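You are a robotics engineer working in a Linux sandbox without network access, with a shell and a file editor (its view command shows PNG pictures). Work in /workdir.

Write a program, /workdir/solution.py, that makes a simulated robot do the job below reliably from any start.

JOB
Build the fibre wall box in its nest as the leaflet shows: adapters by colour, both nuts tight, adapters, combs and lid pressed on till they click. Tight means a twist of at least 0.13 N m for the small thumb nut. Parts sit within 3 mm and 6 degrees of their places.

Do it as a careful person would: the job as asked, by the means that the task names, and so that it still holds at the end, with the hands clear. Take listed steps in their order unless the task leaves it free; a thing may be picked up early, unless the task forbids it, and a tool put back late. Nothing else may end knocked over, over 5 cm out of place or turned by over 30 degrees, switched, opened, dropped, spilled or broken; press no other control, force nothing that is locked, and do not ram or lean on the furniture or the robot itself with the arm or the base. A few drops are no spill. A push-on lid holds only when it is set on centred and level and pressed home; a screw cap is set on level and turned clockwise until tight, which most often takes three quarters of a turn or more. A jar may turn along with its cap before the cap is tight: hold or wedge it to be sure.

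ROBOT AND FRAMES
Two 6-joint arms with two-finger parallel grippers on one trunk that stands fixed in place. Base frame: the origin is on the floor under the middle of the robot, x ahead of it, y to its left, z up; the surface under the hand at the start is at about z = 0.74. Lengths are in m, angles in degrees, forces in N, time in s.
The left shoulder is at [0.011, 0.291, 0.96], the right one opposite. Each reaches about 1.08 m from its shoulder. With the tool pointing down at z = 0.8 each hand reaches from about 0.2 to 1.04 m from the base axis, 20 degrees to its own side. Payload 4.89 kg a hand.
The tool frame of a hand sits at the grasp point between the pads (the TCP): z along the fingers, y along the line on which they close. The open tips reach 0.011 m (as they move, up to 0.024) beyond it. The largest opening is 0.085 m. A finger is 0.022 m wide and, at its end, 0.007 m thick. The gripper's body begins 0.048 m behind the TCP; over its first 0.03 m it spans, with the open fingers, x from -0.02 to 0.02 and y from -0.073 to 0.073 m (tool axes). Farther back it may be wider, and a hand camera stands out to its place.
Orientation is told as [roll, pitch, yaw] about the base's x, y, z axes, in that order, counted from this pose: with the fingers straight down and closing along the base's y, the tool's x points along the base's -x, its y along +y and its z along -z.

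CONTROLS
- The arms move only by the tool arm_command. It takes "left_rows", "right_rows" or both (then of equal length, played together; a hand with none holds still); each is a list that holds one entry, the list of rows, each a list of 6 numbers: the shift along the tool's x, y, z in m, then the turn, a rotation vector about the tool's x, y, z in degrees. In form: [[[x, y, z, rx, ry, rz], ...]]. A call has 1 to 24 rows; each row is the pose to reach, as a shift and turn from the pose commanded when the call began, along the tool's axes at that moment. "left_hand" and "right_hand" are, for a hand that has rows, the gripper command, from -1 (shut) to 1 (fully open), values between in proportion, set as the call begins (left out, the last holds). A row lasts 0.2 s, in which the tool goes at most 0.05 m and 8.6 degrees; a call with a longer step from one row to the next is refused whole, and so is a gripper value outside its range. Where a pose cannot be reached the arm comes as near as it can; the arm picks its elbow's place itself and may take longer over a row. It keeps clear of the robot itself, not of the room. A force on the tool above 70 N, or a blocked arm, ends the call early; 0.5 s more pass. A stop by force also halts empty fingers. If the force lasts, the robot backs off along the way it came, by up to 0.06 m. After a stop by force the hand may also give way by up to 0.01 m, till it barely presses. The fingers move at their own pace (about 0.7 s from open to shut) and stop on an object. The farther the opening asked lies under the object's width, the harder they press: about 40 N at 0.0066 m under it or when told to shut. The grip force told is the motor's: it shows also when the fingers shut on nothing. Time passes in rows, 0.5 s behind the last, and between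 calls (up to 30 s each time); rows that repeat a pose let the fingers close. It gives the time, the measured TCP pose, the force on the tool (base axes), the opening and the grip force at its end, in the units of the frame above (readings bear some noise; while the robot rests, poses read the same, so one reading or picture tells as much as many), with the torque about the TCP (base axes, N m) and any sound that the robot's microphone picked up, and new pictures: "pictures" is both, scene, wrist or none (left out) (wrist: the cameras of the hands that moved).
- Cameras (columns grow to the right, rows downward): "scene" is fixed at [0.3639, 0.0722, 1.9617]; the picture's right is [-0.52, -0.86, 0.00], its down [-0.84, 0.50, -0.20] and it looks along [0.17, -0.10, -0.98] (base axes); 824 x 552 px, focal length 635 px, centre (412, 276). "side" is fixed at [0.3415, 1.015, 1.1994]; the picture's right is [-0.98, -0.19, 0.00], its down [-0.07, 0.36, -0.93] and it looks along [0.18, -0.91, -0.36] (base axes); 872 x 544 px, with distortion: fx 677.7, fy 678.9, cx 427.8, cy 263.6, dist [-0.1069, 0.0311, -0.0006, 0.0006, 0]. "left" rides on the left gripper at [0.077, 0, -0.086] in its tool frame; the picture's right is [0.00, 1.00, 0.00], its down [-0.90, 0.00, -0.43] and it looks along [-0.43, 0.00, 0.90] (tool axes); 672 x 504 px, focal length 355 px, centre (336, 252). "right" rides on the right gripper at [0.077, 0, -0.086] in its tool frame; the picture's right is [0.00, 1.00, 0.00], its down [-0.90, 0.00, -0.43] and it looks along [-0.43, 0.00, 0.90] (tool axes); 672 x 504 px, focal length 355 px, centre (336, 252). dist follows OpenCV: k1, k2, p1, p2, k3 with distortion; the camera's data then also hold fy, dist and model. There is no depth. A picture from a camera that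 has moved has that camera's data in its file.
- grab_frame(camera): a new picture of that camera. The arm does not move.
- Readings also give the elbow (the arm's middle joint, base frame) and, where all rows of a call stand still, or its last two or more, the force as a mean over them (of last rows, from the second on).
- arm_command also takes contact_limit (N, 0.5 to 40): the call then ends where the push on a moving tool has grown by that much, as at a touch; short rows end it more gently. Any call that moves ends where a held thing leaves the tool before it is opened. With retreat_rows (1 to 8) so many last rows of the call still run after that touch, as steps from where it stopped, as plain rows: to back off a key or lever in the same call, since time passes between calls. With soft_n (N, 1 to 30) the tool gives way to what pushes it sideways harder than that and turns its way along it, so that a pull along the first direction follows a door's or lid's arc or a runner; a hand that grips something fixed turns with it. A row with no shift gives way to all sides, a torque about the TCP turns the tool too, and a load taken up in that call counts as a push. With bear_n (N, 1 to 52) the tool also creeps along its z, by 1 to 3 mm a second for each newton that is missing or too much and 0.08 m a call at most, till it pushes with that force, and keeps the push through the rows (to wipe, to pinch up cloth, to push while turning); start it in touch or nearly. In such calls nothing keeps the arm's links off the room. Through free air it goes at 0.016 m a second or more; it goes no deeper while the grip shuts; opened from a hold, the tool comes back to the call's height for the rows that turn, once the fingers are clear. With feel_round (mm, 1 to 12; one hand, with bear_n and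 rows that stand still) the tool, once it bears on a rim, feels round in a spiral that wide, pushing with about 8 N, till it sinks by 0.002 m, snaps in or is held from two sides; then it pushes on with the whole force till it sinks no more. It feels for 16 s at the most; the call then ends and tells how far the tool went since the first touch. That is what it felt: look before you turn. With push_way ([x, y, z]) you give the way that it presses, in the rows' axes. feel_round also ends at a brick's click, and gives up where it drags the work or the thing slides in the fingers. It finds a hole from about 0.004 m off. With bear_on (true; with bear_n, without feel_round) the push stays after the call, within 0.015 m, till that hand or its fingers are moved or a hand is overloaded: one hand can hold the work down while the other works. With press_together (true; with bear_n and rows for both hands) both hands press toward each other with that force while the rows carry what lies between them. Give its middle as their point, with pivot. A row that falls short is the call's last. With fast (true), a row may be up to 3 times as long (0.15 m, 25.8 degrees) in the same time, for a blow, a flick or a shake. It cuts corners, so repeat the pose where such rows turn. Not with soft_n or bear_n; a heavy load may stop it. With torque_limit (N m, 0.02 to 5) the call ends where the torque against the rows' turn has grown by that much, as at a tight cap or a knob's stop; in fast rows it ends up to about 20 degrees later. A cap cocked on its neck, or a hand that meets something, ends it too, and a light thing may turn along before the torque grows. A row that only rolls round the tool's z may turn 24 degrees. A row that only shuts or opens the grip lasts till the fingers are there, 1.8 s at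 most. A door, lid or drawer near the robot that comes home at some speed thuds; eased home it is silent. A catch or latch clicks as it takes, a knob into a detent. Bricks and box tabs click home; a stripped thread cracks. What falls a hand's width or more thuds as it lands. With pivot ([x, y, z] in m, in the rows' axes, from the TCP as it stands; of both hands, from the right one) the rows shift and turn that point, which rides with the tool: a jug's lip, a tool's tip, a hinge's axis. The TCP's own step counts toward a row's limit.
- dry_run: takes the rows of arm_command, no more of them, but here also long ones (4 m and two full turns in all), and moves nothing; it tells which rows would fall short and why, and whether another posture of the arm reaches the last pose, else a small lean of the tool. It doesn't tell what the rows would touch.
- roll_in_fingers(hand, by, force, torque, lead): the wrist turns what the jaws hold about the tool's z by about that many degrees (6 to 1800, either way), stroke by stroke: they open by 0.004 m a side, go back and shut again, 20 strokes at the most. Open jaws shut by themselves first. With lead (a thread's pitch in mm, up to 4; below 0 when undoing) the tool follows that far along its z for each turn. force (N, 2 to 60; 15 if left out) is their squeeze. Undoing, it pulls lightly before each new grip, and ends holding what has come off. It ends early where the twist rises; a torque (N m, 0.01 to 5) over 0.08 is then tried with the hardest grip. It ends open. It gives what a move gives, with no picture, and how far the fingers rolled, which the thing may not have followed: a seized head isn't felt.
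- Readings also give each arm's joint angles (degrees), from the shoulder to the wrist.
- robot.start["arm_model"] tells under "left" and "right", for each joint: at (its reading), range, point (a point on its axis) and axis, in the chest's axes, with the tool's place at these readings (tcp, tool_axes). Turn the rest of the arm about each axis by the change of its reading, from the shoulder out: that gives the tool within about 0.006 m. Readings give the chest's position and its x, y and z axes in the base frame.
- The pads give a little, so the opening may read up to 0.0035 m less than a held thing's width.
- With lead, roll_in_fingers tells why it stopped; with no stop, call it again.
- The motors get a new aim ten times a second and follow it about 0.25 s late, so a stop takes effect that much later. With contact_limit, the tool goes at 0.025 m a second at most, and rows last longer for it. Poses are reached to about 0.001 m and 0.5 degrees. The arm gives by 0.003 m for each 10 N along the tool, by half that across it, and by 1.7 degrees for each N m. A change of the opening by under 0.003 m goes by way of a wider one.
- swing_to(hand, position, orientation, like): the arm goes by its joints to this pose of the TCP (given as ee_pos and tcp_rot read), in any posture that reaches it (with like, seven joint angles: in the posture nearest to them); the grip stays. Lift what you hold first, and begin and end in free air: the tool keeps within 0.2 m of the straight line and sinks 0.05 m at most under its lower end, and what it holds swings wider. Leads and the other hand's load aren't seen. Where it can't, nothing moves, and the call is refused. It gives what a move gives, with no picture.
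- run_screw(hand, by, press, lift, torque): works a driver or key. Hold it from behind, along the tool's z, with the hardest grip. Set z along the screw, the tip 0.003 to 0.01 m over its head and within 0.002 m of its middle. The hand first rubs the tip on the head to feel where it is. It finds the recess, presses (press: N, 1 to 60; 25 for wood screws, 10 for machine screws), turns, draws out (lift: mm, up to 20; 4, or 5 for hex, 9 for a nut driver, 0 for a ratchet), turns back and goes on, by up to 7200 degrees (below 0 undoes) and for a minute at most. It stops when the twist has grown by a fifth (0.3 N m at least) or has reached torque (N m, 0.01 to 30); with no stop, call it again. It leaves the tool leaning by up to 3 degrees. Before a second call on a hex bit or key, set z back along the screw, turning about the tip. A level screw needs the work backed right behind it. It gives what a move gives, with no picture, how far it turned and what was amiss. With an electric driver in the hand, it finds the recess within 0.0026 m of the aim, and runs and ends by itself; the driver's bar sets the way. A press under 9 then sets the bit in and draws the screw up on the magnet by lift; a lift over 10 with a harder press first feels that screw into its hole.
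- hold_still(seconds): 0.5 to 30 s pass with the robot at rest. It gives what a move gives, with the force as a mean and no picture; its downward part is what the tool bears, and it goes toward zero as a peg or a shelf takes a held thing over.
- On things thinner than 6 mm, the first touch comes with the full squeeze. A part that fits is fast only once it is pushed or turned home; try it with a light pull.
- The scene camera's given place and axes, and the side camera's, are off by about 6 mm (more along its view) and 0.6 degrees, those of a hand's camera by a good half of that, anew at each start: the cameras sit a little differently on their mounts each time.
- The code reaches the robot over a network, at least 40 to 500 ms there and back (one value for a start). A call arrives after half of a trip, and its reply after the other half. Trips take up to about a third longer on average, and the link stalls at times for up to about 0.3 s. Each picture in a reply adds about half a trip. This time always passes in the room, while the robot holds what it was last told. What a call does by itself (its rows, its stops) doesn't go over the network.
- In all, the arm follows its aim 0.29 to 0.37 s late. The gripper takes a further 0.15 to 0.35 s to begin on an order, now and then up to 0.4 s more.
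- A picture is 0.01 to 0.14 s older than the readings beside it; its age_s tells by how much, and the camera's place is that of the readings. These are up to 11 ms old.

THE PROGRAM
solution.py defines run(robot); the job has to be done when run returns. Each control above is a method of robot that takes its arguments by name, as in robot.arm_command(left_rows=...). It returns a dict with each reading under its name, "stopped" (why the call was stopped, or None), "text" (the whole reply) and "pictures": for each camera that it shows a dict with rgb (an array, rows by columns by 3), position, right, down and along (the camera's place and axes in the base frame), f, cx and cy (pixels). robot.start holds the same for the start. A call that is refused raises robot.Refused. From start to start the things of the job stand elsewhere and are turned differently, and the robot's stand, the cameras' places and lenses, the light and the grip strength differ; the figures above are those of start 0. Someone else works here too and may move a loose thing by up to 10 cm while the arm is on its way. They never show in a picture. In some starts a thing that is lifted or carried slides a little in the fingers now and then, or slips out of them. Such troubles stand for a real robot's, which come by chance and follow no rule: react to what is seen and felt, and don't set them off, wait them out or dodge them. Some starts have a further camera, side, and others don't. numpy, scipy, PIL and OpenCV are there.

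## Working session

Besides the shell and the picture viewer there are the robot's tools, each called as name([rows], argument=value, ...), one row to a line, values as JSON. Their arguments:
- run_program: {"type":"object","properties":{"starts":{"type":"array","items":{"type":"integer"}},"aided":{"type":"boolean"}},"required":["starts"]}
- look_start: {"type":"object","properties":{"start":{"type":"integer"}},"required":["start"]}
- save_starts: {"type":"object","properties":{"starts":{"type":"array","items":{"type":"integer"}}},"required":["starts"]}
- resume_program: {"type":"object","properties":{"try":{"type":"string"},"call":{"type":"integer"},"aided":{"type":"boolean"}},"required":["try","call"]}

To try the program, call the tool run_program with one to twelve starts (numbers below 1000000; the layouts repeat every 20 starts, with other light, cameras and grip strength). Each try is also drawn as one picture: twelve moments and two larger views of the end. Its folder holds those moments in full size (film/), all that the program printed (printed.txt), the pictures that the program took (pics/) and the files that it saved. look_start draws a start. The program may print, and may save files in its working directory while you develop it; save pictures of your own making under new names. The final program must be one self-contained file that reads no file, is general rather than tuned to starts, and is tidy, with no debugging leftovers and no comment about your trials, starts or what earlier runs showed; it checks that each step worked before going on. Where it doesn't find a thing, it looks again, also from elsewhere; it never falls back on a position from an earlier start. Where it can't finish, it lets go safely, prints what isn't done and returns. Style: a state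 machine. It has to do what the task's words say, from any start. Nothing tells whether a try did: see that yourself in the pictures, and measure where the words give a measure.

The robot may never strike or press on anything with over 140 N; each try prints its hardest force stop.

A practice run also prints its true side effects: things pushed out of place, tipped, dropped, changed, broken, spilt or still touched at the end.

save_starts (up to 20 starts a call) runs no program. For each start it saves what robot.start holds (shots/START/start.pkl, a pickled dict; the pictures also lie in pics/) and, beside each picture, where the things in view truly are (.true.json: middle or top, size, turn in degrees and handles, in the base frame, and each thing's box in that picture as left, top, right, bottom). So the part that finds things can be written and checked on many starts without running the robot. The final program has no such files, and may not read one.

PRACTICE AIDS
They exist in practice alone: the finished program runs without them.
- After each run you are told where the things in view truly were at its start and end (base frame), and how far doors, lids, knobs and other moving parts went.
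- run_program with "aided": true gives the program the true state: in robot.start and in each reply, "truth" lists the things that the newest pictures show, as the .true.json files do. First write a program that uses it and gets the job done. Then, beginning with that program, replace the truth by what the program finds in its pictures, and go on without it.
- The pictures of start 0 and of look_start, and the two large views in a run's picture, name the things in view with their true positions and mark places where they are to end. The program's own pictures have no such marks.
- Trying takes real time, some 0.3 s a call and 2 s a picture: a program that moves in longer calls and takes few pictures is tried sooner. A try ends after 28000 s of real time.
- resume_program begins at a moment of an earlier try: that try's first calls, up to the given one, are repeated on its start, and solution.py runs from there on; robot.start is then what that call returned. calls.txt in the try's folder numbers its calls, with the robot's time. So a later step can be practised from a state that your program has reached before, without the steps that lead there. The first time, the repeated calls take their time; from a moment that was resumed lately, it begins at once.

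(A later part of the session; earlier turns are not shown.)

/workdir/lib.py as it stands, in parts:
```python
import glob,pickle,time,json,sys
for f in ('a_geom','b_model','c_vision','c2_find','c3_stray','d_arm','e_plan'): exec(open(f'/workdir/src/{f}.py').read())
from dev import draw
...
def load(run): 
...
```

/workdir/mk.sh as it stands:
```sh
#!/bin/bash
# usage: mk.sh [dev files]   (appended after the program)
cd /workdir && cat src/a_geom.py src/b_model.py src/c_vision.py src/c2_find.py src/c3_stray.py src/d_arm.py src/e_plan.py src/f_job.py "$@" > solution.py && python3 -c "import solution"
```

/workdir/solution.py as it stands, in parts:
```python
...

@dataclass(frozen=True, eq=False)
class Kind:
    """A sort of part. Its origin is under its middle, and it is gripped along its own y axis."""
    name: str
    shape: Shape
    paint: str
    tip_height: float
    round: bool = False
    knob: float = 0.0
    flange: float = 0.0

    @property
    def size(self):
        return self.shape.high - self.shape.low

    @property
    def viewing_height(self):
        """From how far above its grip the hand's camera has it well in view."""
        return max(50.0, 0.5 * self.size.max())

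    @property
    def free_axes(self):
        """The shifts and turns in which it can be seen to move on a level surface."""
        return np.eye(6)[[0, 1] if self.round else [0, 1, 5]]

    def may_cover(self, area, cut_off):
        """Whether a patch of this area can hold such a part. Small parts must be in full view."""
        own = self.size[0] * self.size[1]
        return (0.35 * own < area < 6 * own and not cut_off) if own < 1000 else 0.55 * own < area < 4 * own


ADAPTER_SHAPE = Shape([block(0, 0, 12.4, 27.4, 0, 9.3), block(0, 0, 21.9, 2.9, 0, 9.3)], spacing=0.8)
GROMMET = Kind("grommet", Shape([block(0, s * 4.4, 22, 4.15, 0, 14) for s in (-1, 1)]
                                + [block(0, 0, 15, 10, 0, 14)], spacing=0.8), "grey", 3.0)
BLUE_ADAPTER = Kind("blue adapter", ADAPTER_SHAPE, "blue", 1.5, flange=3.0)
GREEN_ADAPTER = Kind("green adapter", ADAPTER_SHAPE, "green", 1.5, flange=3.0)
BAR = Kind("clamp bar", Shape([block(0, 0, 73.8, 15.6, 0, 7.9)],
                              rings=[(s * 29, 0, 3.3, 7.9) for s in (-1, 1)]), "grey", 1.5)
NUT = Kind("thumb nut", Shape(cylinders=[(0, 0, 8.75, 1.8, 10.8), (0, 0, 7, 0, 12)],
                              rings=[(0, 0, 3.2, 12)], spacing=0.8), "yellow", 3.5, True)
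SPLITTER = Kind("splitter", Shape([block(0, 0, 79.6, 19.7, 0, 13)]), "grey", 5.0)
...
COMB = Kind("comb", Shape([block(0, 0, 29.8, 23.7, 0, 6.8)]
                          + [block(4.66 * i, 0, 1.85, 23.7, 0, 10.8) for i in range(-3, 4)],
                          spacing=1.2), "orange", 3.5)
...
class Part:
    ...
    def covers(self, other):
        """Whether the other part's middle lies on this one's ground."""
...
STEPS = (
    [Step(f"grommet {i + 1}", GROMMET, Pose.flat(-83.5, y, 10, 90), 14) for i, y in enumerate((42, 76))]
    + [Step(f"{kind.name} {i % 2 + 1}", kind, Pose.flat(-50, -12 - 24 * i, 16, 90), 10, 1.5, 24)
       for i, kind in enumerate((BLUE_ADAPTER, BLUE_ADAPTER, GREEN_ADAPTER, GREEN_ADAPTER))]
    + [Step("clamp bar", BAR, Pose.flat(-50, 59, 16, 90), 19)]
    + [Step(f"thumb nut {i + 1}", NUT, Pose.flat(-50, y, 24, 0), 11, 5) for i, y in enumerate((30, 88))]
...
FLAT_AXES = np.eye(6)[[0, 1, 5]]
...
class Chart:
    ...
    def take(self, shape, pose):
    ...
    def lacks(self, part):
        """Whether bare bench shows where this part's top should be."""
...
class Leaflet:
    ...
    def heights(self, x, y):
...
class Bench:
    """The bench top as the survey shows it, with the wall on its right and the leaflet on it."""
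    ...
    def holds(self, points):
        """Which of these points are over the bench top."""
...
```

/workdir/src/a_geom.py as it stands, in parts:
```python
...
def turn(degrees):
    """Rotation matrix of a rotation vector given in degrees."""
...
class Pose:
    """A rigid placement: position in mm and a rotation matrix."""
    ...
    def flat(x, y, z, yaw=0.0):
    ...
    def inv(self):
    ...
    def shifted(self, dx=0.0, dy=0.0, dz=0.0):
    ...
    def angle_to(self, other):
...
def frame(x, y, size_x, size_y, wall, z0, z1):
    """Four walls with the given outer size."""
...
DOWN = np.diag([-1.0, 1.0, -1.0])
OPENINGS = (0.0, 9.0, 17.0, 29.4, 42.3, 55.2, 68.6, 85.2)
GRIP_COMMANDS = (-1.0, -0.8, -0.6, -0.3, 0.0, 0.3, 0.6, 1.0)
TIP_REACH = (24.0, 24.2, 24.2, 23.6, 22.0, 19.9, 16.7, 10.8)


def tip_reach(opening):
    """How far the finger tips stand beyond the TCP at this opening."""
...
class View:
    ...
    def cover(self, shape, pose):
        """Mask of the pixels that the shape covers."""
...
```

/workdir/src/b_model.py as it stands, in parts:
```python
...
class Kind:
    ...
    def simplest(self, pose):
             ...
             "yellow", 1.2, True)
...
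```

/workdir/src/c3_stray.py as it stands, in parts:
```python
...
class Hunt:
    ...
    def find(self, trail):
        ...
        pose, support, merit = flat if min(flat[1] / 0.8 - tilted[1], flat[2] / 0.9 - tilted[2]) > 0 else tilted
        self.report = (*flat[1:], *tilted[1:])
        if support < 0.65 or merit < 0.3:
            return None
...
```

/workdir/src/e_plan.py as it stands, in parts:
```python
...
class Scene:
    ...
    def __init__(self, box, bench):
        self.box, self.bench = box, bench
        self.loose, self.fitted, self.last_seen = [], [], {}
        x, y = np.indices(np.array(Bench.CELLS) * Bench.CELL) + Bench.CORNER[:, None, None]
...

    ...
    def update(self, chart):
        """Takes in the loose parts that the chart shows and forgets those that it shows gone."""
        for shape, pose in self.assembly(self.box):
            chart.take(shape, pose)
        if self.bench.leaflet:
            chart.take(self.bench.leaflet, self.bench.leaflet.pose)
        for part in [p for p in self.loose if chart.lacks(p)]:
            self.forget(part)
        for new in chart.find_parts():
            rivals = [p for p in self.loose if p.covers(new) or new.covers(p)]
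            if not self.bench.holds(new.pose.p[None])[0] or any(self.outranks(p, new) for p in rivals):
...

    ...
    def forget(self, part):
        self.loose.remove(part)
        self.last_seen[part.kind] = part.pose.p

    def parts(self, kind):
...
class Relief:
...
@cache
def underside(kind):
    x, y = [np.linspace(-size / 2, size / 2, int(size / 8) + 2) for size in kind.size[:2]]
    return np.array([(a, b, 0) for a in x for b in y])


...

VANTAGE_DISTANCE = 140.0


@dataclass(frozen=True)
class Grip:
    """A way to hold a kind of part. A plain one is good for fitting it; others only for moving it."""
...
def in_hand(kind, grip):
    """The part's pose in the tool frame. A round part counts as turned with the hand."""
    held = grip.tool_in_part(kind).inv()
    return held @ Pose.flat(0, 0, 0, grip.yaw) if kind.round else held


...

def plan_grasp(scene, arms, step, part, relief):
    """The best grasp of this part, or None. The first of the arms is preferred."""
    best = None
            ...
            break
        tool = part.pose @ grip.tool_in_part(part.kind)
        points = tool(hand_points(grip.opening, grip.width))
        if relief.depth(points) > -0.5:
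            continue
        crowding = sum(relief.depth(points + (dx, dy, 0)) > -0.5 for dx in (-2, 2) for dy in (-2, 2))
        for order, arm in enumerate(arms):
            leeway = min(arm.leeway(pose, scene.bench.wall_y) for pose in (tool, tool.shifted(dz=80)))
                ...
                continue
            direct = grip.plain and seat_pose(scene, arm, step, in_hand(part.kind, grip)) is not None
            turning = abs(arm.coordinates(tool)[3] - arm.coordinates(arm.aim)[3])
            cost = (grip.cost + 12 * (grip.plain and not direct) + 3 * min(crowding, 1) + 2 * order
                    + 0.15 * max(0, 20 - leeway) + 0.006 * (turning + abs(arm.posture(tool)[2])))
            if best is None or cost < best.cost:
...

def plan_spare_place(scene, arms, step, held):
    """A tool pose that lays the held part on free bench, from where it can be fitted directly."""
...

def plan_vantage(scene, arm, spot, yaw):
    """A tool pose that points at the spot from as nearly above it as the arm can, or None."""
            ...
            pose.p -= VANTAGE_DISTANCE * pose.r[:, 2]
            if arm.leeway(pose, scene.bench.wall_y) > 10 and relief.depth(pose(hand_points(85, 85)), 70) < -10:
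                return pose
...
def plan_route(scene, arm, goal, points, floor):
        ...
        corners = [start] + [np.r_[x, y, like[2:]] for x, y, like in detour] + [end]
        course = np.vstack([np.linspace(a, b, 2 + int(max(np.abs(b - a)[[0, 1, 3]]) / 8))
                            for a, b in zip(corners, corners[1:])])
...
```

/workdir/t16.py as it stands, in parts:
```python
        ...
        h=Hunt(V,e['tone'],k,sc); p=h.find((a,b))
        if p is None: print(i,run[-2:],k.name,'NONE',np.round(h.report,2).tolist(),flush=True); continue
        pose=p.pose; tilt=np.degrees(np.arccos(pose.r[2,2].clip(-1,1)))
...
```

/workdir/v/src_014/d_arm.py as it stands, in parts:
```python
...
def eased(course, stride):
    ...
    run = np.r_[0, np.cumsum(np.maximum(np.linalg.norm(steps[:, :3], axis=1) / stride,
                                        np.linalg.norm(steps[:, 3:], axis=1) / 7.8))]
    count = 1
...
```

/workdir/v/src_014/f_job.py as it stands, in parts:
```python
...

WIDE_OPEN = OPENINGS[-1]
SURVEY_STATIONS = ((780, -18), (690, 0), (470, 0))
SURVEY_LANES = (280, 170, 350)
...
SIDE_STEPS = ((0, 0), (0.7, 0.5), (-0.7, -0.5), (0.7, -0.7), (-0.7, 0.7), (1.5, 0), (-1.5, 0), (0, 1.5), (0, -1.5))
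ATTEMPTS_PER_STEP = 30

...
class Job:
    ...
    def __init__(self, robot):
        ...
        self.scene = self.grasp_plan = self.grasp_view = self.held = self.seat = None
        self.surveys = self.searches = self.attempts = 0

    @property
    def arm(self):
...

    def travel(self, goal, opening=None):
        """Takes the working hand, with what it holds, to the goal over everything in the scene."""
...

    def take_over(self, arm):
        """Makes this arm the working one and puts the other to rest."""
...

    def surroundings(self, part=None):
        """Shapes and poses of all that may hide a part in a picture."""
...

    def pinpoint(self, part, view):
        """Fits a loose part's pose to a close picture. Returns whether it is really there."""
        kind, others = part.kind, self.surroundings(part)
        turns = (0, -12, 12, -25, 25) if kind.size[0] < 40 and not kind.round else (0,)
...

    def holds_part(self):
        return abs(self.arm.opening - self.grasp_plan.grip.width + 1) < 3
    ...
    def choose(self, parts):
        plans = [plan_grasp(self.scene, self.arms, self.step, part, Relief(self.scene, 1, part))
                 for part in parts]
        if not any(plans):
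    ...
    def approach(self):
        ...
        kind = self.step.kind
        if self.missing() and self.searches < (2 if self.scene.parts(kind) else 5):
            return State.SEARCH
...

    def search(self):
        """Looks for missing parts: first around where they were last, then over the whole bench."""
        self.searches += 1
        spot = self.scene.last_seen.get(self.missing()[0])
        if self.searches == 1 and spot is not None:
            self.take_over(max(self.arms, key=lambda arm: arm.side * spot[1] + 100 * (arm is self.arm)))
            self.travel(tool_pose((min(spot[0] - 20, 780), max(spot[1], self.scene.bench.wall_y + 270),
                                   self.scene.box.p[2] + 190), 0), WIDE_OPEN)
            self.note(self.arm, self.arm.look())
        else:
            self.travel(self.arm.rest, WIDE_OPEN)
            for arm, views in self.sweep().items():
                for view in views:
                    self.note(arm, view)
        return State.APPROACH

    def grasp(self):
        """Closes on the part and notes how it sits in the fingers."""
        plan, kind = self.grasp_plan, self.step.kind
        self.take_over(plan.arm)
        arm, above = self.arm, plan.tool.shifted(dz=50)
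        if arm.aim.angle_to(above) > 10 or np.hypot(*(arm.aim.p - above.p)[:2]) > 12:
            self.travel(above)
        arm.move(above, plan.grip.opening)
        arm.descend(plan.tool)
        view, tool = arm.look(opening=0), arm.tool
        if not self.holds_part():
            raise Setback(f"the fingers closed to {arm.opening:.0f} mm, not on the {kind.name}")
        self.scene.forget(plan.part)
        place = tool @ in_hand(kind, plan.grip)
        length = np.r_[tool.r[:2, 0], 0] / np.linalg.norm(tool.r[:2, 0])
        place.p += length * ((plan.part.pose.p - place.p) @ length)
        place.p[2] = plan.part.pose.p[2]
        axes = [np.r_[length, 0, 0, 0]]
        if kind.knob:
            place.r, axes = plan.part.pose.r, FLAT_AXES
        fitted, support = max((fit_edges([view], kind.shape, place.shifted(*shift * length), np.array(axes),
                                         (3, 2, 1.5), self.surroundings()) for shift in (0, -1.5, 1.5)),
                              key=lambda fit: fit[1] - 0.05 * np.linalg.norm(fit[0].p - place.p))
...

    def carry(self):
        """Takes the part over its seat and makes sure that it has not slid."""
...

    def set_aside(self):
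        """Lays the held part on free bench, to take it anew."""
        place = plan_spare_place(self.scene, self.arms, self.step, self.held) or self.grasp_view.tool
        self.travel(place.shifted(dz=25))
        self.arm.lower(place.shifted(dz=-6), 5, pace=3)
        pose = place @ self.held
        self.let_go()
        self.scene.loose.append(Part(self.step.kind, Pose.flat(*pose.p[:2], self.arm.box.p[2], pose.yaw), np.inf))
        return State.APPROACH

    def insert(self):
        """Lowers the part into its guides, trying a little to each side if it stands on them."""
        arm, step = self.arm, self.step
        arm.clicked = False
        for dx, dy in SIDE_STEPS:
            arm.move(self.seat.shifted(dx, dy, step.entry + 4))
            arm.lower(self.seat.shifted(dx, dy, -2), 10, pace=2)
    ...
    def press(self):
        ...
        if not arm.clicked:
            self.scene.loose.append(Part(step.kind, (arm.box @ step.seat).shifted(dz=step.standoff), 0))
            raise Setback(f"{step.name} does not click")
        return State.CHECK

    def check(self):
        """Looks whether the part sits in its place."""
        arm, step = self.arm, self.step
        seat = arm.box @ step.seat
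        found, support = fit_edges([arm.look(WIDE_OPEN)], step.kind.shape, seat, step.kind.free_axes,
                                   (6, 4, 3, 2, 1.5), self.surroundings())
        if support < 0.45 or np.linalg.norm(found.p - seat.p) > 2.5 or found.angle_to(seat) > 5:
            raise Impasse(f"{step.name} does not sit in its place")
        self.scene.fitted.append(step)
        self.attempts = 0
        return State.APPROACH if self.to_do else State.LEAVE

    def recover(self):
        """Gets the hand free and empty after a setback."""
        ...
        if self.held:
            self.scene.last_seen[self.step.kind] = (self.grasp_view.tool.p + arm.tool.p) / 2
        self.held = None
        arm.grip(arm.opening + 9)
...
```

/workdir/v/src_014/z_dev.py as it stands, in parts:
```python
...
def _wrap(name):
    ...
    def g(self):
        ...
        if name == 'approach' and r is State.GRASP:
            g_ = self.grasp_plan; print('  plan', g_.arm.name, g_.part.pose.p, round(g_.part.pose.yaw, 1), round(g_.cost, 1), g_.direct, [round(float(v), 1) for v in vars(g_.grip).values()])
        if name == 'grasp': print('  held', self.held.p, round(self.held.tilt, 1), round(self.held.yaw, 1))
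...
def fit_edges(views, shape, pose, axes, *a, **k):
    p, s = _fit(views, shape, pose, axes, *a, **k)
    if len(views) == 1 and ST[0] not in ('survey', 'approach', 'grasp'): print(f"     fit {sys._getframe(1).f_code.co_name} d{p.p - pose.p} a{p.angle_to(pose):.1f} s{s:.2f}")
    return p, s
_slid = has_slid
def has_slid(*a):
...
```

```bash
cd /workdir && export OMP_NUM_THREADS=1; cp -r src v/src_t16; (for k in grommet "clamp bar" splitter; do K="$k" O="v/fp_$k.png" python3 t16.py 0 1 10 12 14 16 25 31; done > v/o1.txt 2>&1 & for k in "cassette cover" cassette comb; do K="$k" O="v/fp_$k.png" python3 t16.py 0 4 8 10 12 19 23 30; done > v/o2.txt 2>&1; wait); cat v/o1.txt v/o2.txt
```

```text
0 45 grommet NONE [0.36, 0.02, 0.46, 0.04]
1 45 grommet NONE [0.73, 0.2, 0.74, 0.2]
10 50 grommet NONE [0.5, 0.27, 0.59, 0.29]
12 51 grommet NONE [0.39, -0.03, 0.47, 0.12]
14 51 grommet NONE [0.39, 0.0, 0.37, 0.1]
16 52 grommet NONE [0.58, 0.18, 0.74, 0.21]
25 54 grommet NONE [0.65, 0.11, 0.78, 0.2]
31 56 grommet NONE [0.94, 0.01, 0.7, 0.07]
0 45 clamp bar NONE [0.48, 0.13, 0.82, 0.1]
1 45 clamp bar NONE [0.3, 0.13, 0.53, 0.19]
10 50 clamp bar NONE [0.45, 0.33, 0.47, 0.43]
12 51 clamp bar NONE [0.48, 0.09, 1.0, 0.13]
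14 51 clamp bar NONE [0.42, 0.12, 0.45, 0.29]
16 52 clamp bar NONE [0.31, 0.13, 0.4, 0.28]
25 54 clamp bar NONE [0.49, 0.09, 0.58, 0.15]
31 56 clamp bar NONE [0.32, 0.08, 0.68, 0.15]
0 45 splitter NONE [0.48, 0.11, 0.33, 0.17]
1 45 splitter NONE [0.34, 0.1, 0.56, 0.19]
10 50 splitter [0.45, 0.39, 0.93, 0.59] astray tilt 20 0 [-71.7, -65.6, 7.3] 20s
12 51 splitter NONE [0.38, 0.12, 0.57, 0.32]
14 51 splitter NONE [0.35, 0.12, 0.51, 0.25]
16 52 splitter NONE [0.52, 0.1, 0.88, 0.23]
25 54 splitter NONE [0.67, 0.07, 0.74, 0.17]
31 56 splitter NONE [0.39, 0.07, 0.54, 0.15]
0 45 cassette cover NONE [0.27, -0.01, 0.4, 0.02]
4 47 cassette cover NONE [0.3, 0.07, 0.29, 0.11]
8 50 cassette cover NONE [0.39, 0.02, 0.52, 0.09]
10 50 cassette cover NONE [0.25, 0.03, 0.35, 0.08]
12 51 cassette cover NONE [0.39, 0.02, 0.47, 0.08]
19 53 cassette cover NONE [0.34, 0.07, 0.33, 0.04]
23 54 cassette cover NONE [0.35, 0.03, 0.5, 0.08]
30 56 cassette cover NONE [0.34, 0.04, 1.0, 0.1]
0 45 cassette NONE [0.26, 0.02, 0.3, 0.11]
4 47 cassette NONE [0.29, 0.05, 0.39, 0.02]
8 50 cassette NONE [0.33, 0.01, 0.55, 0.08]
10 50 cassette NONE [0.22, 0.04, 0.36, 0.05]
12 51 cassette NONE [0.31, 0.05, 0.31, 0.06]
19 53 cassette NONE [0.3, 0.06, 0.34, 0.11]
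23 54 cassette NONE [0.3, 0.04, 0.41, 0.08]
30 56 cassette NONE [0.33, 0.05, 0.32, 0.03]
0 45 comb NONE [0.36, -0.01, 0.44, 0.02]
4 47 comb NONE [0.59, -0.01, 0.54, 0.01]
8 50 comb NONE [0.44, 0.07, 0.54, 0.12]
10 50 comb NONE [0.48, 0.08, 0.53, 0.12]
12 51 comb NONE [0.39, -0.05, 0.53, 0.11]
19 53 comb NONE [0.39, 0.0, 0.58, 0.01]
23 54 comb NONE [0.48, -0.14, 0.45, -0.05]
30 56 comb NONE [1.0, 0.0, 1.0, 0.03]
```

```bash
cd /workdir && python3 - <<'E'
s=open('src/c3_stray.py').read()
s=s.replace("merit < 0.3:","merit < 0.33:").replace("        self.report = (*flat[1:], *tilted[1:])\n","")
open('src/c3_stray.py','w').write(s)
s=open('mk.sh').read().replace(" src/c3_stray.py","").replace("src/e_plan.py","src/e_plan.py src/c3_stray.py"); open('mk.sh','w').write(s)
s=open('t16.py').read().replace("np.round(h.report,2).tolist(),","");open('t16.py','w').write(s)

s=open('src/d_arm.py').read()
s=s.replace("axis=1) / 7.8))]","axis=1) / 7.0))]")
open('src/d_arm.py','w').write(s)

s=open('src/e_plan.py').read()
s=s.replace("self.loose, self.fitted, self.last_seen = [], [], {}","self.loose, self.fitted, self.trails = [], [], {}")
s=s.replace('''        for shape, pose in self.assembly(self.box):
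            chart.take(shape, pose)
''','''        for shape, pose in self.assembly(self.box) + [(p.kind.shape, p.pose) for p in self.loose if p.astray]:
            chart.take(shape, pose)
''')
s=s.replace("if chart.lacks(p)]:","if not p.astray and chart.lacks(p)]:")
s=s.replace("rivals = [p for p in self.loose if p.covers(new) or new.covers(p)]","rivals = [p for p in self.loose if not p.astray and (p.covers(new) or new.covers(p))]")
s=s.replace('''        self.last_seen[part.kind] = part.pose.p
''','''        self.lose(part.kind, part.pose.p, part.pose.p)

    def lose(self, kind, start, end):
        """Notes on which way a part went missing, in stretches that one look can cover."""
        marks = np.linspace(start, end, 2 + int(np.linalg.norm(end - start) / 280))
        self.trails[kind] = list(zip(marks, marks[1:]))

    def next_trail(self, kind):
        """The latest stretch not yet searched, or else the way across the box."""
        stretches = self.trails.get(kind)
        return stretches.pop() if stretches else tuple(self.box([(0, -150, 0), (0, 150, 0)]))
''')
s=s.replace('''def underside(kind):
    x, y = [np.linspace(-size / 2, size / 2, int(size / 8) + 2) for size in kind.size[:2]]
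    return np.array([(a, b, 0) for a in x for b in y])''','''def body_points(kind):
    """Points on the bottom and the top of the block that holds a part."""
    x, y = [np.linspace(-size / 2, size / 2, int(size / 8) + 2) for size in kind.size[:2]]
    return np.array(list(product(x, y, (0, kind.size[2]))))''')
a=s.index('@dataclass(frozen=True)\nclass Grip'); b=s.index('@dataclass\nclass Grasp')
s=s[:a]+'''@dataclass(frozen=True, eq=False)
class Grip:
    """A way to hold a kind of part. A plain one is good for fitting it; others only for moving it.

    tool is the tool's pose in the part's frame; laying is its pose over the spot where it lays the part.
    """
    cost: float
    tool: Pose
    laying: Pose
    width: float
    opening: float
    plain: bool


def leaning_tool(x, z, lean, width):
    """The tool that closes along y with its tips at x and z, its camera's side lowered by lean."""
    axes = turn((0, -lean, 0)) @ DOWN
    return Pose(np.array([x, 0, z]) - axes[:, 2] * tip_reach(width), axes)


def upright_holds(kind):
    """Cost, tool, laying, width and plainness of the holds on a part whose top is up."""
    length, width, height = kind.size
    if kind.round or kind.knob:
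        lines = [(0.01 * (yaw % 90), yaw, 0, kind.knob or width, True) for yaw in range(0, 360, 15)]
    else:
        def offsets(size):
            return np.linspace(-1, 1, 9 if size > 60 else 5) * min(0.42 * size, 62)

        lines = [(25 * abs(x) / length, yaw, x, width, x == 0) for yaw in (0, 180) for x in offsets(length)]
        if kind.flange:
            lines += [(9, yaw, x, 12.4, False) for yaw in (90, 270) for x in (-13.5, 13.5)]
        elif length < 80:
            lines += [(3 + length / 10 + 25 * abs(y) / width, yaw, y, length, False)
                      for yaw in (90, 270) for y in offsets(width)]
    for (cost, yaw, offset, across, square), lean, lift in product(lines, LEANS, (0, 2.5, 5)):
        if height - kind.tip_height - lift > 2:
            plain = square and lean == 0 and lift == 0
            laying = leaning_tool(offset + 0.22 * lean,
                                  kind.tip_height + lift + 11 * abs(np.sin(np.radians(lean))), lean, across)
            yield (cost + 0.35 * abs(lean) + 0.6 * lift ** 2 + 12 * (not plain),
                   Pose.flat(0, 0, 0, yaw) @ laying, laying, across, plain)


def tipped_holds(kind):
    """The same for a part on its side or back. Where it can, the hand lays it on a better face."""
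    def uprightness(r):
        return r[2, 2] if kind.sided else abs(r[2, 2])

    for lying in np.round(Rotation.create_group("O").as_matrix()):
        length, across, height = abs(lying) @ kind.size
        if uprightness(lying) > 0.5:
            continue
        to_part = Pose(kind.middle, lying.T)
        helps = uprightness(turn((0, 90, 0)) @ lying) > uprightness(lying) + 0.5
        for lean, lift in ((30, 0), (15, 0), (0, 0), (0, 5)):
            ahead, up = 11 * np.cos(np.radians(lean)), 11 * np.sin(np.radians(lean))
            tool = leaning_tool(min(length / 2 + 1 - ahead, 5) * helps,
                                max(1.5 + up + lift - height / 2, height / 2 - 17), lean, across)
            swung = Pose(r=turn((0, (STEEPEST_LAYING + lean) * helps, 0)))
            points = np.vstack([tool(hand_points(across + 9, across)), to_part.inv()(body_points(kind))])
            laying = (swung @ tool).shifted(dz=0.6 - swung(points)[:, 2].min())
            yield (30 + 2 * lift + (0.3 * (30 - lean) if helps else 20 + 0.2 * lean),
                   to_part @ tool, laying, across, False)


@cache
def grips(kind):
    """All ways to hold this kind, the best first."""
    found = [Grip(cost + risk, tool, laying, width, min(width + play, WIDE_OPEN), plain)
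             for cost, tool, laying, width, plain in [*upright_holds(kind), *tipped_holds(kind)]
             for play, risk in ((14, 0), (9, 1.5), (5, 5), (3, 12)) if width + play < WIDE_OPEN + 4]
    return sorted(found, key=lambda grip: grip.cost)


'''+s[b:]
s=s.replace("VANTAGE_DISTANCE = 140.0\n","VANTAGE_DISTANCE = 140.0\nLEANS = (0, -8, 8, -15, 15, -22, 22, -30, 30)\nSTEEPEST_LAYING = 60.0\n")
s=s.replace('''    held = grip.tool_in_part(kind).inv()
    return held @ Pose.flat(0, 0, 0, grip.yaw) if kind.round else held''','''    return (grip.laying if kind.round else grip.tool).inv()''')
s=s.replace('''def plan_grasp(scene, arms, step, part, relief):
    """The best grasp of this part, or None. The first of the arms is preferred."""''','''def plan_grasp(scene, arms, step, part, relief, failed=()):
    """The best grasp of this part, or None. It prefers the first arm and shuns tool poses that failed."""''')
s=s.replace('''        tool = part.pose @ grip.tool_in_part(part.kind)
        points = tool(hand_points(grip.opening, grip.width))
        if relief.depth(points) > -0.5:
            continue
''','''        tool = part.pose @ grip.tool
        points = tool(hand_points(grip.opening, grip.width))
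        if tool.r[2, 2] > -0.65 or relief.depth(points) > -0.5:
            continue
        repeats = sum(np.linalg.norm(tool.p - f.p) < 6 and abs(tool.r[:, 1] @ f.r[:, 1]) > 0.9 for f in failed)
''')
s=s.replace('''            direct = grip.plain and seat_pose(scene, arm, step, in_hand(part.kind, grip)) is not None
''','''            direct = (grip.plain and not part.astray
                      and seat_pose(scene, arm, step, in_hand(part.kind, grip)) is not None)
''')
s=s.replace('''3 * min(crowding, 1) + 2 * order
''','''3 * min(crowding, 1) + 8 * repeats + 2 * order
''')
a=s.index('def plan_spare_place'); b=s.index('def plan_vantage')
s=s[:a]+'''def spare_places(scene, arms, step, grip):
    """Tool poses that lay the held part on free bench from where it can be fitted, the nearest first."""
    arm, kind, wall_y = arms[0], step.kind, scene.bench.wall_y
    now = arm.tool @ grip.laying.inv()
    wide, narrow = Relief(scene, 24), Relief(scene, 1)
    hand = hand_points(grip.width + 9, grip.width)
    spots = [scene.box((x, y, 0)) for x in range(-280, 81, 20) for y in range(-340, 421, 20)]
    for spot in sorted(spots, key=lambda spot: np.linalg.norm(spot - now.p)):
        for swing in (0, 45, -45, 90, -90, 135, -135, 180):
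            tool = Pose.flat(*spot, now.yaw + swing) @ grip.laying
            place = Pose.flat(*spot, (tool @ in_hand(kind, grip)).yaw)
            ground = place(body_points(kind))
            if (spot[0] > 400 and wide.depth(ground) < 0.1 and wide.depth(tool(hand[hand[:, 2] < -40])) < -3
                    and arm.leeway(tool, wall_y) > 10
                    and scene.bench.holds(np.vstack([ground + (d, d, 0) for d in (-30, 30)])).all()
                    and any(a.leeway(tool_pose(tool.p, 0), wall_y) > 25 for a in arms)):
                grasp = plan_grasp(scene, arms, step, Part(kind, place), narrow)
                if grasp and grasp.direct and grasp.cost < 5:
                    yield tool
                break


'''+s[b:]
s=s.replace("np.linspace(a, b, 2 + int(max(np.abs(b - a)[[0, 1, 3]]) / 8))","np.linspace(a, b, 2 + int(np.delete(abs(b - a), 2).max() / 8))")
s=s.replace("hand_points(85, 85)","hand_points(WIDE_OPEN, WIDE_OPEN)")
open('src/e_plan.py','w').write(s)

s=open('src/a_geom.py').read()
s=s.replace("TIP_REACH = (24.0, 24.2, 24.2, 23.6, 22.0, 19.9, 16.7, 10.8)\n","TIP_REACH = (24.0, 24.2, 24.2, 23.6, 22.0, 19.9, 16.7, 10.8)\nWIDE_OPEN = OPENINGS[-1]\n")
open('src/a_geom.py','w').write(s)

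s=open('src/f_job.py').read()
s=s.replace("WIDE_OPEN = OPENINGS[-1]\n","").replace("ATTEMPTS_PER_STEP = 30","ATTEMPTS_PER_STEP = 45")
s=s.replace('''        self.surveys = self.searches = self.attempts = 0
''','''        self.surveys = self.searches = self.attempts = 0
        self.failed_grasps = []
''')
a=s.index('    def travel('); b=s.index('    def take_over')
s=s[:a]+'''    def route(self, goal):
        """The way for the working hand, with what it holds, over everything in the scene, or None."""
        width = round(self.arm.opening)
        if not self.held:
            return plan_route(self.scene, self.arm, goal, hand_points(WIDE_OPEN, width), 50)
        points = np.vstack([hand_points(width, width), self.held(body_points(self.step.kind))])
        return plan_route(self.scene, self.arm, goal, points, 14)

    def travel(self, goal, opening=None):
        rows = self.route(goal)
        if rows is None:
            raise Setback("no free way for the arm")
        self.arm.follow(rows, opening)

'''+s[b:]
a=s.index('    def surroundings('); b=s.index('    def pinpoint')
s=s[:a]+s[b:]
s=s.replace("part.kind, self.surroundings(part)","part.kind, self.scene.things(self.arm.box, without=part)")
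s=s.replace('''    def holds_part(self):''','''    def in_fingers(self, view):
        """The pose of the part that the fingers have just shut on, in the tool frame."""
        plan, kind, tool = self.grasp_plan, self.step.kind, view.tool
        if not plan.direct:
            return in_hand(kind, plan.grip)
        place = tool @ in_hand(kind, plan.grip)
        length = np.r_[tool.r[:2, 0], 0] / np.linalg.norm(tool.r[:2, 0])
        place.p += length * ((plan.part.pose.p - place.p) @ length)
        place.p[2] = plan.part.pose.p[2]
        axes = np.r_[length, 0, 0, 0][None]
        if kind.knob:
            place.r, axes = plan.part.pose.r, FLAT_AXES
        fitted, support = max((fit_edges([view], kind.shape, place.shifted(*shift * length), axes, (3, 2, 1.5),
                                         self.scene.things(self.arm.box)) for shift in (0, -1.5, 1.5)),
                              key=lambda fit: fit[1] - 0.05 * np.linalg.norm(fit[0].p - place.p))
        return tool.inv() @ (fitted if support > 0.5 else place)

    def is_seated(self, views):
        kind, seat = self.step.kind, self.arm.box @ self.step.seat
        found, support = fit_edges(views, kind.shape, seat, kind.free_axes, (6, 4, 3, 2, 1.5),
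                                   self.scene.things(self.arm.box))
        return support > 0.45 and np.linalg.norm(found.p - seat.p) < 2.5 and found.angle_to(seat) < 5

    def holds_part(self):''')
s=s.replace('''        plans = [plan_grasp(self.scene, self.arms, self.step, part, Relief(self.scene, 1, part))
                 for part in parts]''','''        plans = [plan_grasp(self.scene, self.arms, self.step, part, Relief(self.scene, 1, part),
                            self.failed_grasps) for part in parts]''')
s=s.replace("if self.scene.parts(kind) else 5)","if self.scene.parts(kind) else 7)")
a=s.index('    def search('); b=s.index('    def carry(')
s=s[:a]+'''    def search(self):
        """Looks for a missing part: in turn closely where it went missing, and over the whole bench."""
        self.searches += 1
        if self.searches % 2:
            kind = self.missing()[0]
            trail = self.scene.next_trail(kind)
            self.take_over(max(self.arms, key=lambda arm: arm.side * np.mean(trail, 0)[1] + 100 * (arm is self.arm)))
            views = {self.arm: self.look_along(*trail)}
            part = views[self.arm] and Hunt(views[self.arm], self.arm.bench_tone, kind, self.scene).find(trail)
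            if part:
                self.scene.loose.append(part)
        else:
            self.travel(self.arm.rest, WIDE_OPEN)
            views = self.sweep()
        for arm in views:
            for view in views[arm]:
                self.note(arm, view)
        return State.APPROACH

    def grasp(self):
        """Closes on the part and notes how it sits in the fingers."""
        plan = self.grasp_plan
        self.take_over(plan.arm)
        arm, above = self.arm, plan.tool.shifted(dz=50)
        if arm.aim.angle_to(above) > 10 or np.hypot(*(arm.aim.p - above.p)[:2]) > 12:
            self.travel(above)
        self.scene.forget(plan.part)
        self.failed_grasps.append(plan.tool)
        arm.move(above, plan.grip.opening)
        arm.descend(plan.tool)
        self.grasp_view = arm.look(opening=0)
        if not self.holds_part():
            raise Setback(f"the fingers closed to {arm.opening:.0f} mm, not on the {plan.part.kind.name}")
        self.failed_grasps.pop()
        self.held = self.in_fingers(self.grasp_view)
        return State.CARRY if plan.direct else State.SET_ASIDE

'''+s[b:]
a=s.index('    def set_aside('); b=s.index('    def insert(')
s=s[:a]+'''    def set_aside(self):
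        """Lays the held part on free bench, to take it anew. After a mishap it must be found again."""
        plan, kind = self.grasp_plan, self.step.kind
        places = spare_places(self.scene, self.arms, self.step, plan.grip)
        place = next((place for place in places if self.route(place.shifted(dz=25))), self.grasp_view.tool)
        self.travel(place.shifted(dz=25))
        self.arm.lower(place.shifted(dz=-6), 5, pace=3)
        pose = place @ self.held
        self.let_go()
        if plan.direct or plan.part.astray:
            self.scene.lose(kind, pose.p, pose.p)
        else:
            self.scene.loose.append(Part(kind, Pose.flat(*pose.p[:2], self.arm.box.p[2], pose.yaw), np.inf))
        return State.APPROACH

'''+s[b:]
s=s.replace('''            self.scene.loose.append(Part(step.kind, (arm.box @ step.seat).shifted(dz=step.standoff), 0))
''','''            self.scene.lose(step.kind, top.p, top.p)
''')
a=s.index('    def check('); b=s.index('    def recover(')
s=s[:a]+'''    def check(self):
        """Looks whether the part sits in its place, and if in doubt again from the sides."""
        step, seat = self.step, self.seat.p
        if not (self.is_seated([self.arm.look(WIDE_OPEN)]) or self.is_seated(self.look_along(seat, seat))):
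            self.scene.lose(step.kind, seat, seat)
            raise (Impasse if step.standoff else Setback)(f"{step.name} does not sit in its place")
        self.scene.fitted.append(step)
        self.attempts, self.failed_grasps = 0, []
        return State.APPROACH if self.to_do else State.LEAVE

'''+s[b:]
s=s.replace("            self.scene.last_seen[self.step.kind] = (self.grasp_view.tool.p + arm.tool.p) / 2\n","            self.scene.lose(self.step.kind, self.grasp_view.tool.p, arm.tool.p)\n")
open('src/f_job.py','w').write(s)

s=open('src/z_dev.py').read()
s=s.replace("[round(float(v), 1) for v in vars(g_.grip).values()]","'astray' if g_.part.astray else '', 'grip', g_.grip.tool.p, round(g_.grip.tool.yaw), round(g_.grip.tool.tilt), 'lay', round(g_.grip.laying.tilt), 'w', g_.grip.width, g_.grip.opening, 'tool tilt', round(g_.tool.tilt)")
s=s.replace("if len(views) == 1 and ST[0] not in ('survey', 'approach', 'grasp')","if ST[0] == 'check'").replace("fit {sys._getframe(1).f_code.co_name}","fit check")
s=s.replace("_slid = has_slid",'''_find = Hunt.find; _best = Hunt.best_fit
def best_fit(self, *a):
    r = _best(self, *a); print('     hunt fit', r[0](self.kind.middle), 'up %.2f yaw %.0f s%.2f m%.2f' % (r[0].r[2, 2], r[0].yaw, r[1], r[2])); return r
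def find(self, trail):
    r = _find(self, trail); print('HUNT', self.kind.name, r and (r.astray, round(float(np.degrees(np.arccos(np.clip(r.pose.r[2, 2], -1, 1)))))), np.array(trail).ravel())
    for e in LOG[-len(self.views):]: e.update(trail=trail, wall=JOB[0].scene.bench.wall_y, fit=[s.name for s in JOB[0].scene.fitted], kind=self.kind.name)
    return r
Hunt.find = find; Hunt.best_fit = best_fit
_slid = has_slid''')
open('src/z_dev.py','w').write(s)
s=open('lib.py').read().replace("'c3_stray','d_arm','e_plan'","'d_arm','e_plan','c3_stray'"); open('lib.py','w').write(s)
E
./mk.sh src/z_dev.py && rm -f dev.txt; grep -n "underside\|surroundings(\|tool_in_part\|last_seen" solution.py; python3 -m pyflakes solution.py 2>/dev/null | head
cat > t17.py <<'E'
# offline: plan grasp + spare place for the stray cases, and for synthetic tipped parts
from t16 import *
exec(open('src/f_job.py').read())
class R:
    start=pickle.load(open('shots/0/start.pkl','rb')); Refused=KeyError
def job_of(e):
    j=Job(R); j.scene=scene_of(e)
    for a in j.arms: a.box=j.scene.box; a.aim=a.tool=a.rest
    return j
def trial(j,k,part,label):
    step=next(s for s in STEPS if s.kind is k); Job.step=property(lambda self:step)
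    j.scene.loose.append(part); t0=time.time()
    g=plan_grasp(j.scene,j.arms,step,part,Relief(j.scene,1,part))
    if not g: print(label,'NO GRASP'); j.scene.loose.remove(part); return
    j.arms.sort(key=lambda a:a is not g.arm); j.held=None; j.arm.aim=j.arm.tool=j.arm.rest; j.arm.opening=85
    r0=j.route(g.tool.shifted(dz=50))
    j.scene.loose.remove(part); j.arm.aim=j.arm.tool=g.tool; j.arm.opening=g.grip.width; j.held=in_hand(k,g.grip); n=0; place=None
    for p in spare_places(j.scene,j.arms,step,g.grip):
        n+=1; rows=j.route(p.shifted(dz=25))
        if rows: place=p; break
    print(label,g.arm.name,f'cost {g.cost:.0f} tool tilt {g.tool.tilt:.0f} w {g.grip.width:.0f}/{g.grip.opening:.0f} route',bool(r0),'place#',n,place and (place.p,lean_of(place),round(j.arm.posture(place)[2]),'up %.2f'%(place@j.held).r[2,2],'maxrot %.1f'%max(a.angle_to(b) for a,b in zip(rows,rows[1:]))),f'{time.time()-t0:.0f}s',flush=True)
    j.arm.aim=j.arm.tool=j.arm.rest
if __name__=='__main__':
    C=list(cases('014')); rng=np.random.default_rng(int(sys.argv[1]))
    for it in range(int(sys.argv[2])):
        run,_,g,t=C[rng.integers(len(C))]; j=job_of(g[0]); k=[GROMMET,BLUE_ADAPTER,BAR,NUT,SPLITTER,COMB][it%6]
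        rel=Relief(j.scene,1)
        while 1:
            ang=rng.choice([90,-90]+[180]*k.sided); r=turn((0,0,rng.uniform(0,360)))@turn(np.eye(3)[0 if k in(BAR,SPLITTER,BLUE_ADAPTER) else rng.integers(2)]*ang)
            m=j.scene.box((rng.uniform(-200,100),rng.uniform(-300,200),0)); m[2]+=(abs(r)@k.size)[2]/2
            pose=k.simplest(Pose(m-r@k.middle,r)); pts=pose(body_points(k))
            if (rel.heights[tuple(np.int32(pts[:,:2]-Bench.CORNER).T)]==0).all(): break
        trial(j,k,Part(k,pose,astray=True),f'{k.name} {ang} {m}')
E
python3 t17.py 0 30
```

```text
1053:    """Points on the underside of the hand, for fingers that close from opening to width."""
grommet -90 [502. 152. 746.] left cost 30 tool tilt 30 w 22/36 route True place# 1 (array([515., 167., 762.]), array([-60.,  -7.]), 80, 'up 1.00', 'maxrot 7.3') 1s
blue adapter -90 [ 842. -303.  754.] right cost 33 tool tilt 30 w 22/36 route True place# 1 (array([ 831., -248.,  762.]), array([-56., -22.]), 97, 'up 1.00', 'maxrot 6.6') 1s
clamp bar -90 [ 767. -267.  748.] right cost 33 tool tilt 30 w 74/85 route True place# 1 (array([ 750., -267.,  757.]), array([59., 13.]), -45, 'up 1.00', 'maxrot 6.9') 1s
thumb nut -90 [ 723. -290.  749.] right cost 33 tool tilt 30 w 18/32 route True place# 1 (array([ 726., -287.,  762.]), array([-52.,  30.]), 28, 'up 1.00', 'maxrot 7.2') 1s
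splitter -90 [ 734. -213.  749.] left cost 33 tool tilt 30 w 80/85 route True place# 1 (array([ 581., -120.,  756.]), array([ 36., -48.]), -93, 'up 1.00', 'maxrot 7.2') 1s
comb 90 [ 669. -256.  755.] right cost 33 tool tilt 30 w 24/38 route True place# 1 (array([ 699., -270.,  762.]), array([47., 37.]), -23, 'up 1.00', 'maxrot 7.2') 1s
grommet -90 [ 707. -252.  746.] right cost 33 tool tilt 30 w 22/36 route True place# 1 (array([ 688., -225.,  762.]), array([-55., -25.]), 91, 'up -1.00', 'maxrot 7.2') 1s
blue adapter -90 [578. 222. 754.] left cost 31 tool tilt 30 w 22/36 route True place# 1 (array([594., 240., 762.]), array([-54.,  27.]), 31, 'up -1.00', 'maxrot 6.9') 1s
clamp bar 90 [733. 193. 748.] left cost 31 tool tilt 30 w 74/85 route True place# 1 (array([753., 226., 757.]), array([-53.,  27.]), 34, 'up 1.00', 'maxrot 6.8') 1s
thumb nut 90 [766. 209. 749.] left cost 31 tool tilt 30 w 18/32 route True place# 1 (array([579.,  28., 762.]), array([ 55., -25.]), -57, 'up 1.00', 'maxrot 6.8') 1s
splitter 180 [857. 186. 746.] left cost 30 tool tilt 30 w 20/34 route True place# 1 (array([791., 213., 787.]), array([-46.,  38.]), 26, 'up -0.00', 'maxrot 7.2') 1s
comb -90 [551. 124. 752.] right cost 34 tool tilt 30 w 30/44 route True place# 1 (array([538., 138., 762.]), array([-50., -33.]), 53, 'up 1.00', 'maxrot 7.2') 1s
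grommet -90 [ 799. -272.  746.] right cost 33 tool tilt 30 w 22/36 route True place# 1 (array([ 799., -245.,  762.]), array([-57., -20.]), 91, 'up -1.00', 'maxrot 7.2') 1s
blue adapter 90 [670. 140. 754.] left cost 30 tool tilt 30 w 22/36 route True place# 1 (array([669., 149., 762.]), array([-45.,  40.]), 28, 'up -1.00', 'maxrot 7.2') 1s
clamp bar -90 [ 550. -122.  748.] left cost 31 tool tilt 30 w 74/85 route True place# 1 (array([ 537., -119.,  757.]), array([-29.,  53.]), 33, 'up -1.00', 'maxrot 6.9') 1s
thumb nut 90 [808. 168. 749.] left cost 31 tool tilt 30 w 18/32 route True place# 1 (array([721., 237., 762.]), array([59., 10.]), -42, 'up 1.00', 'maxrot 7.2') 1s
splitter 180 [565. -65. 746.] left cost 30 tool tilt 30 w 20/34 route True place# 1 (array([588., -74., 787.]), array([-60.,   4.]), 112, 'up -0.00', 'maxrot 7.2') 1s
comb 90 [ 845. -147.  755.] left cost 34 tool tilt 30 w 24/38 route True place# 1 (array([583., -83., 762.]), array([ 59., -12.]), -35, 'up 1.00', 'maxrot 7.2') 1s
grommet 90 [798. 175. 746.] left cost 31 tool tilt 30 w 22/36 route True place# 1 (array([697., 177., 762.]), array([-60.,  -2.]), 75, 'up 1.00', 'maxrot 7.2') 1s
blue adapter -90 [ 754. -132.  754.] left cost 30 tool tilt 30 w 22/36 route True place# 1 (array([ 744., -147.,  763.]), array([ 42., -43.]), -92, 'up -1.00', 'maxrot 7.2') 0s
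clamp bar -90 [ 761. -171.  748.] left cost 30 tool tilt 30 w 74/85 route True place# 1 (array([ 753., -184.,  758.]), array([-53.,  29.]), 72, 'up -1.00', 'maxrot 7.3') 1s
thumb nut -90 [ 703. -261.  749.] right cost 33 tool tilt 30 w 18/32 route True place# 1 (array([ 722., -276.,  762.]), array([35., 49.]), -15, 'up 1.00', 'maxrot 7.2') 1s
splitter 180 [448. 130. 747.] left cost 30 tool tilt 30 w 20/34 route True place# 1 (array([493., 164., 788.]), array([-57.,  20.]), 43, 'up -0.00', 'maxrot 7.2') 1s
comb 180 [603.  81. 746.] left cost 31 tool tilt 30 w 24/38 route True place# 1 (array([542.,  43., 763.]), array([ 59., -13.]), -41, 'up -0.00', 'maxrot 7.2') 1s
grommet 90 [ 770. -166.  746.] right cost 33 tool tilt 30 w 22/36 route True place# 1 (array([ 767., -156.,  762.]), array([60., -0.]), -77, 'up -1.00', 'maxrot 6.8') 1s
blue adapter 90 [ 765. -211.  754.] left cost 31 tool tilt 30 w 22/36 route True place# 1 (array([ 774., -199.,  762.]), array([-55.,  23.]), 85, 'up -1.00', 'maxrot 7.2') 0s
clamp bar 90 [ 585. -218.  747.] left cost 32 tool tilt 30 w 74/85 route True place# 1 (array([ 553., -205.,  757.]), array([-52.,  30.]), 81, 'up -1.00', 'maxrot 6.8') 1s
thumb nut 90 [ 784. -209.  749.] left cost 31 tool tilt 30 w 18/32 route True place# 1 (array([ 734., -149.,  763.]), array([ 44., -40.]), -85, 'up 1.00', 'maxrot 7.2') 1s
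splitter 180 [617. 113. 747.] left cost 30 tool tilt 30 w 20/34 route True place# 1 (array([642.,  75., 787.]), array([58., 14.]), -26, 'up -0.00', 'maxrot 7.2') 1s
comb 90 [ 810. -212.  752.] right cost 34 tool tilt 30 w 30/44 route True place# 1 (array([ 771., -170.,  762.]), array([57., 18.]), -49, 'up 1.00', 'maxrot 7.2') 1s
```

```bash
cd /workdir && python3 - <<'E'
s=open('src/e_plan.py').read()
s=s.replace("(0.3 * (30 - lean) if helps else 20 + 0.2 * lean)","(0.3 * (30 - lean) + 0.15 * length if helps else 25 + 0.2 * lean)")
open('src/e_plan.py','w').write(s)
E
cat > ex/drop2.py <<'E'


# dev: closed-loop forced drops
_carry = Job.carry
DROPPED = set()
def carry(self):
    arm, step = self.arm, self.step
    if not hasattr(self, 'rng'): self.rng = np.random.default_rng(int(abs(arm.box.p[0] * 1000 + arm.box.p[1] * 77777)))
    rng = self.rng
    if step.name in DROPPED: return _carry(self)
    DROPPED.add(step.name)
    if rng.random() > 0.45: return _carry(self)
    seat = seat_pose(self.scene, arm, step, self.held); width = round(arm.opening)
    rows = self.route(seat.shifted(dz=step.entry + 10))
    i = int(rng.integers(3, max(4, len(rows) - 1)))
    if step.kind.size[0] < 100 and step.kind is not SPOOL and rng.random() < 0.5:
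        at = rows[i]; c = arm.coordinates(at)
        goal = Pose(at.p, at.r @ turn((0, 55 * np.sign((at.r @ turn((0, 55, 0)))[2, 0]), 0))); goal.p[2] = max(goal.p[2], arm.box.p[2] + 62)
        if arm.leeway(goal, self.scene.bench.wall_y) > 5 and Relief(self.scene, 10).depth(goal(hand_points(width + 12, width))) < -5 and self.route(goal):
            print('FORCED tip', step.name); self.travel(goal); arm.grip(width + 12); arm.grip(0)
            raise Setback('forced tip')
    print('FORCED drop', step.name)
    arm.follow(rows[:i]); arm.send(rows[i:i + 5], opening=width + 12); arm.grip(0)
    raise Setback('forced drop')
Job.carry = carry
E
./mk.sh src/z_dev.py ex/drop2.py; rm -f dev.txt
```

```text
(no output)
```

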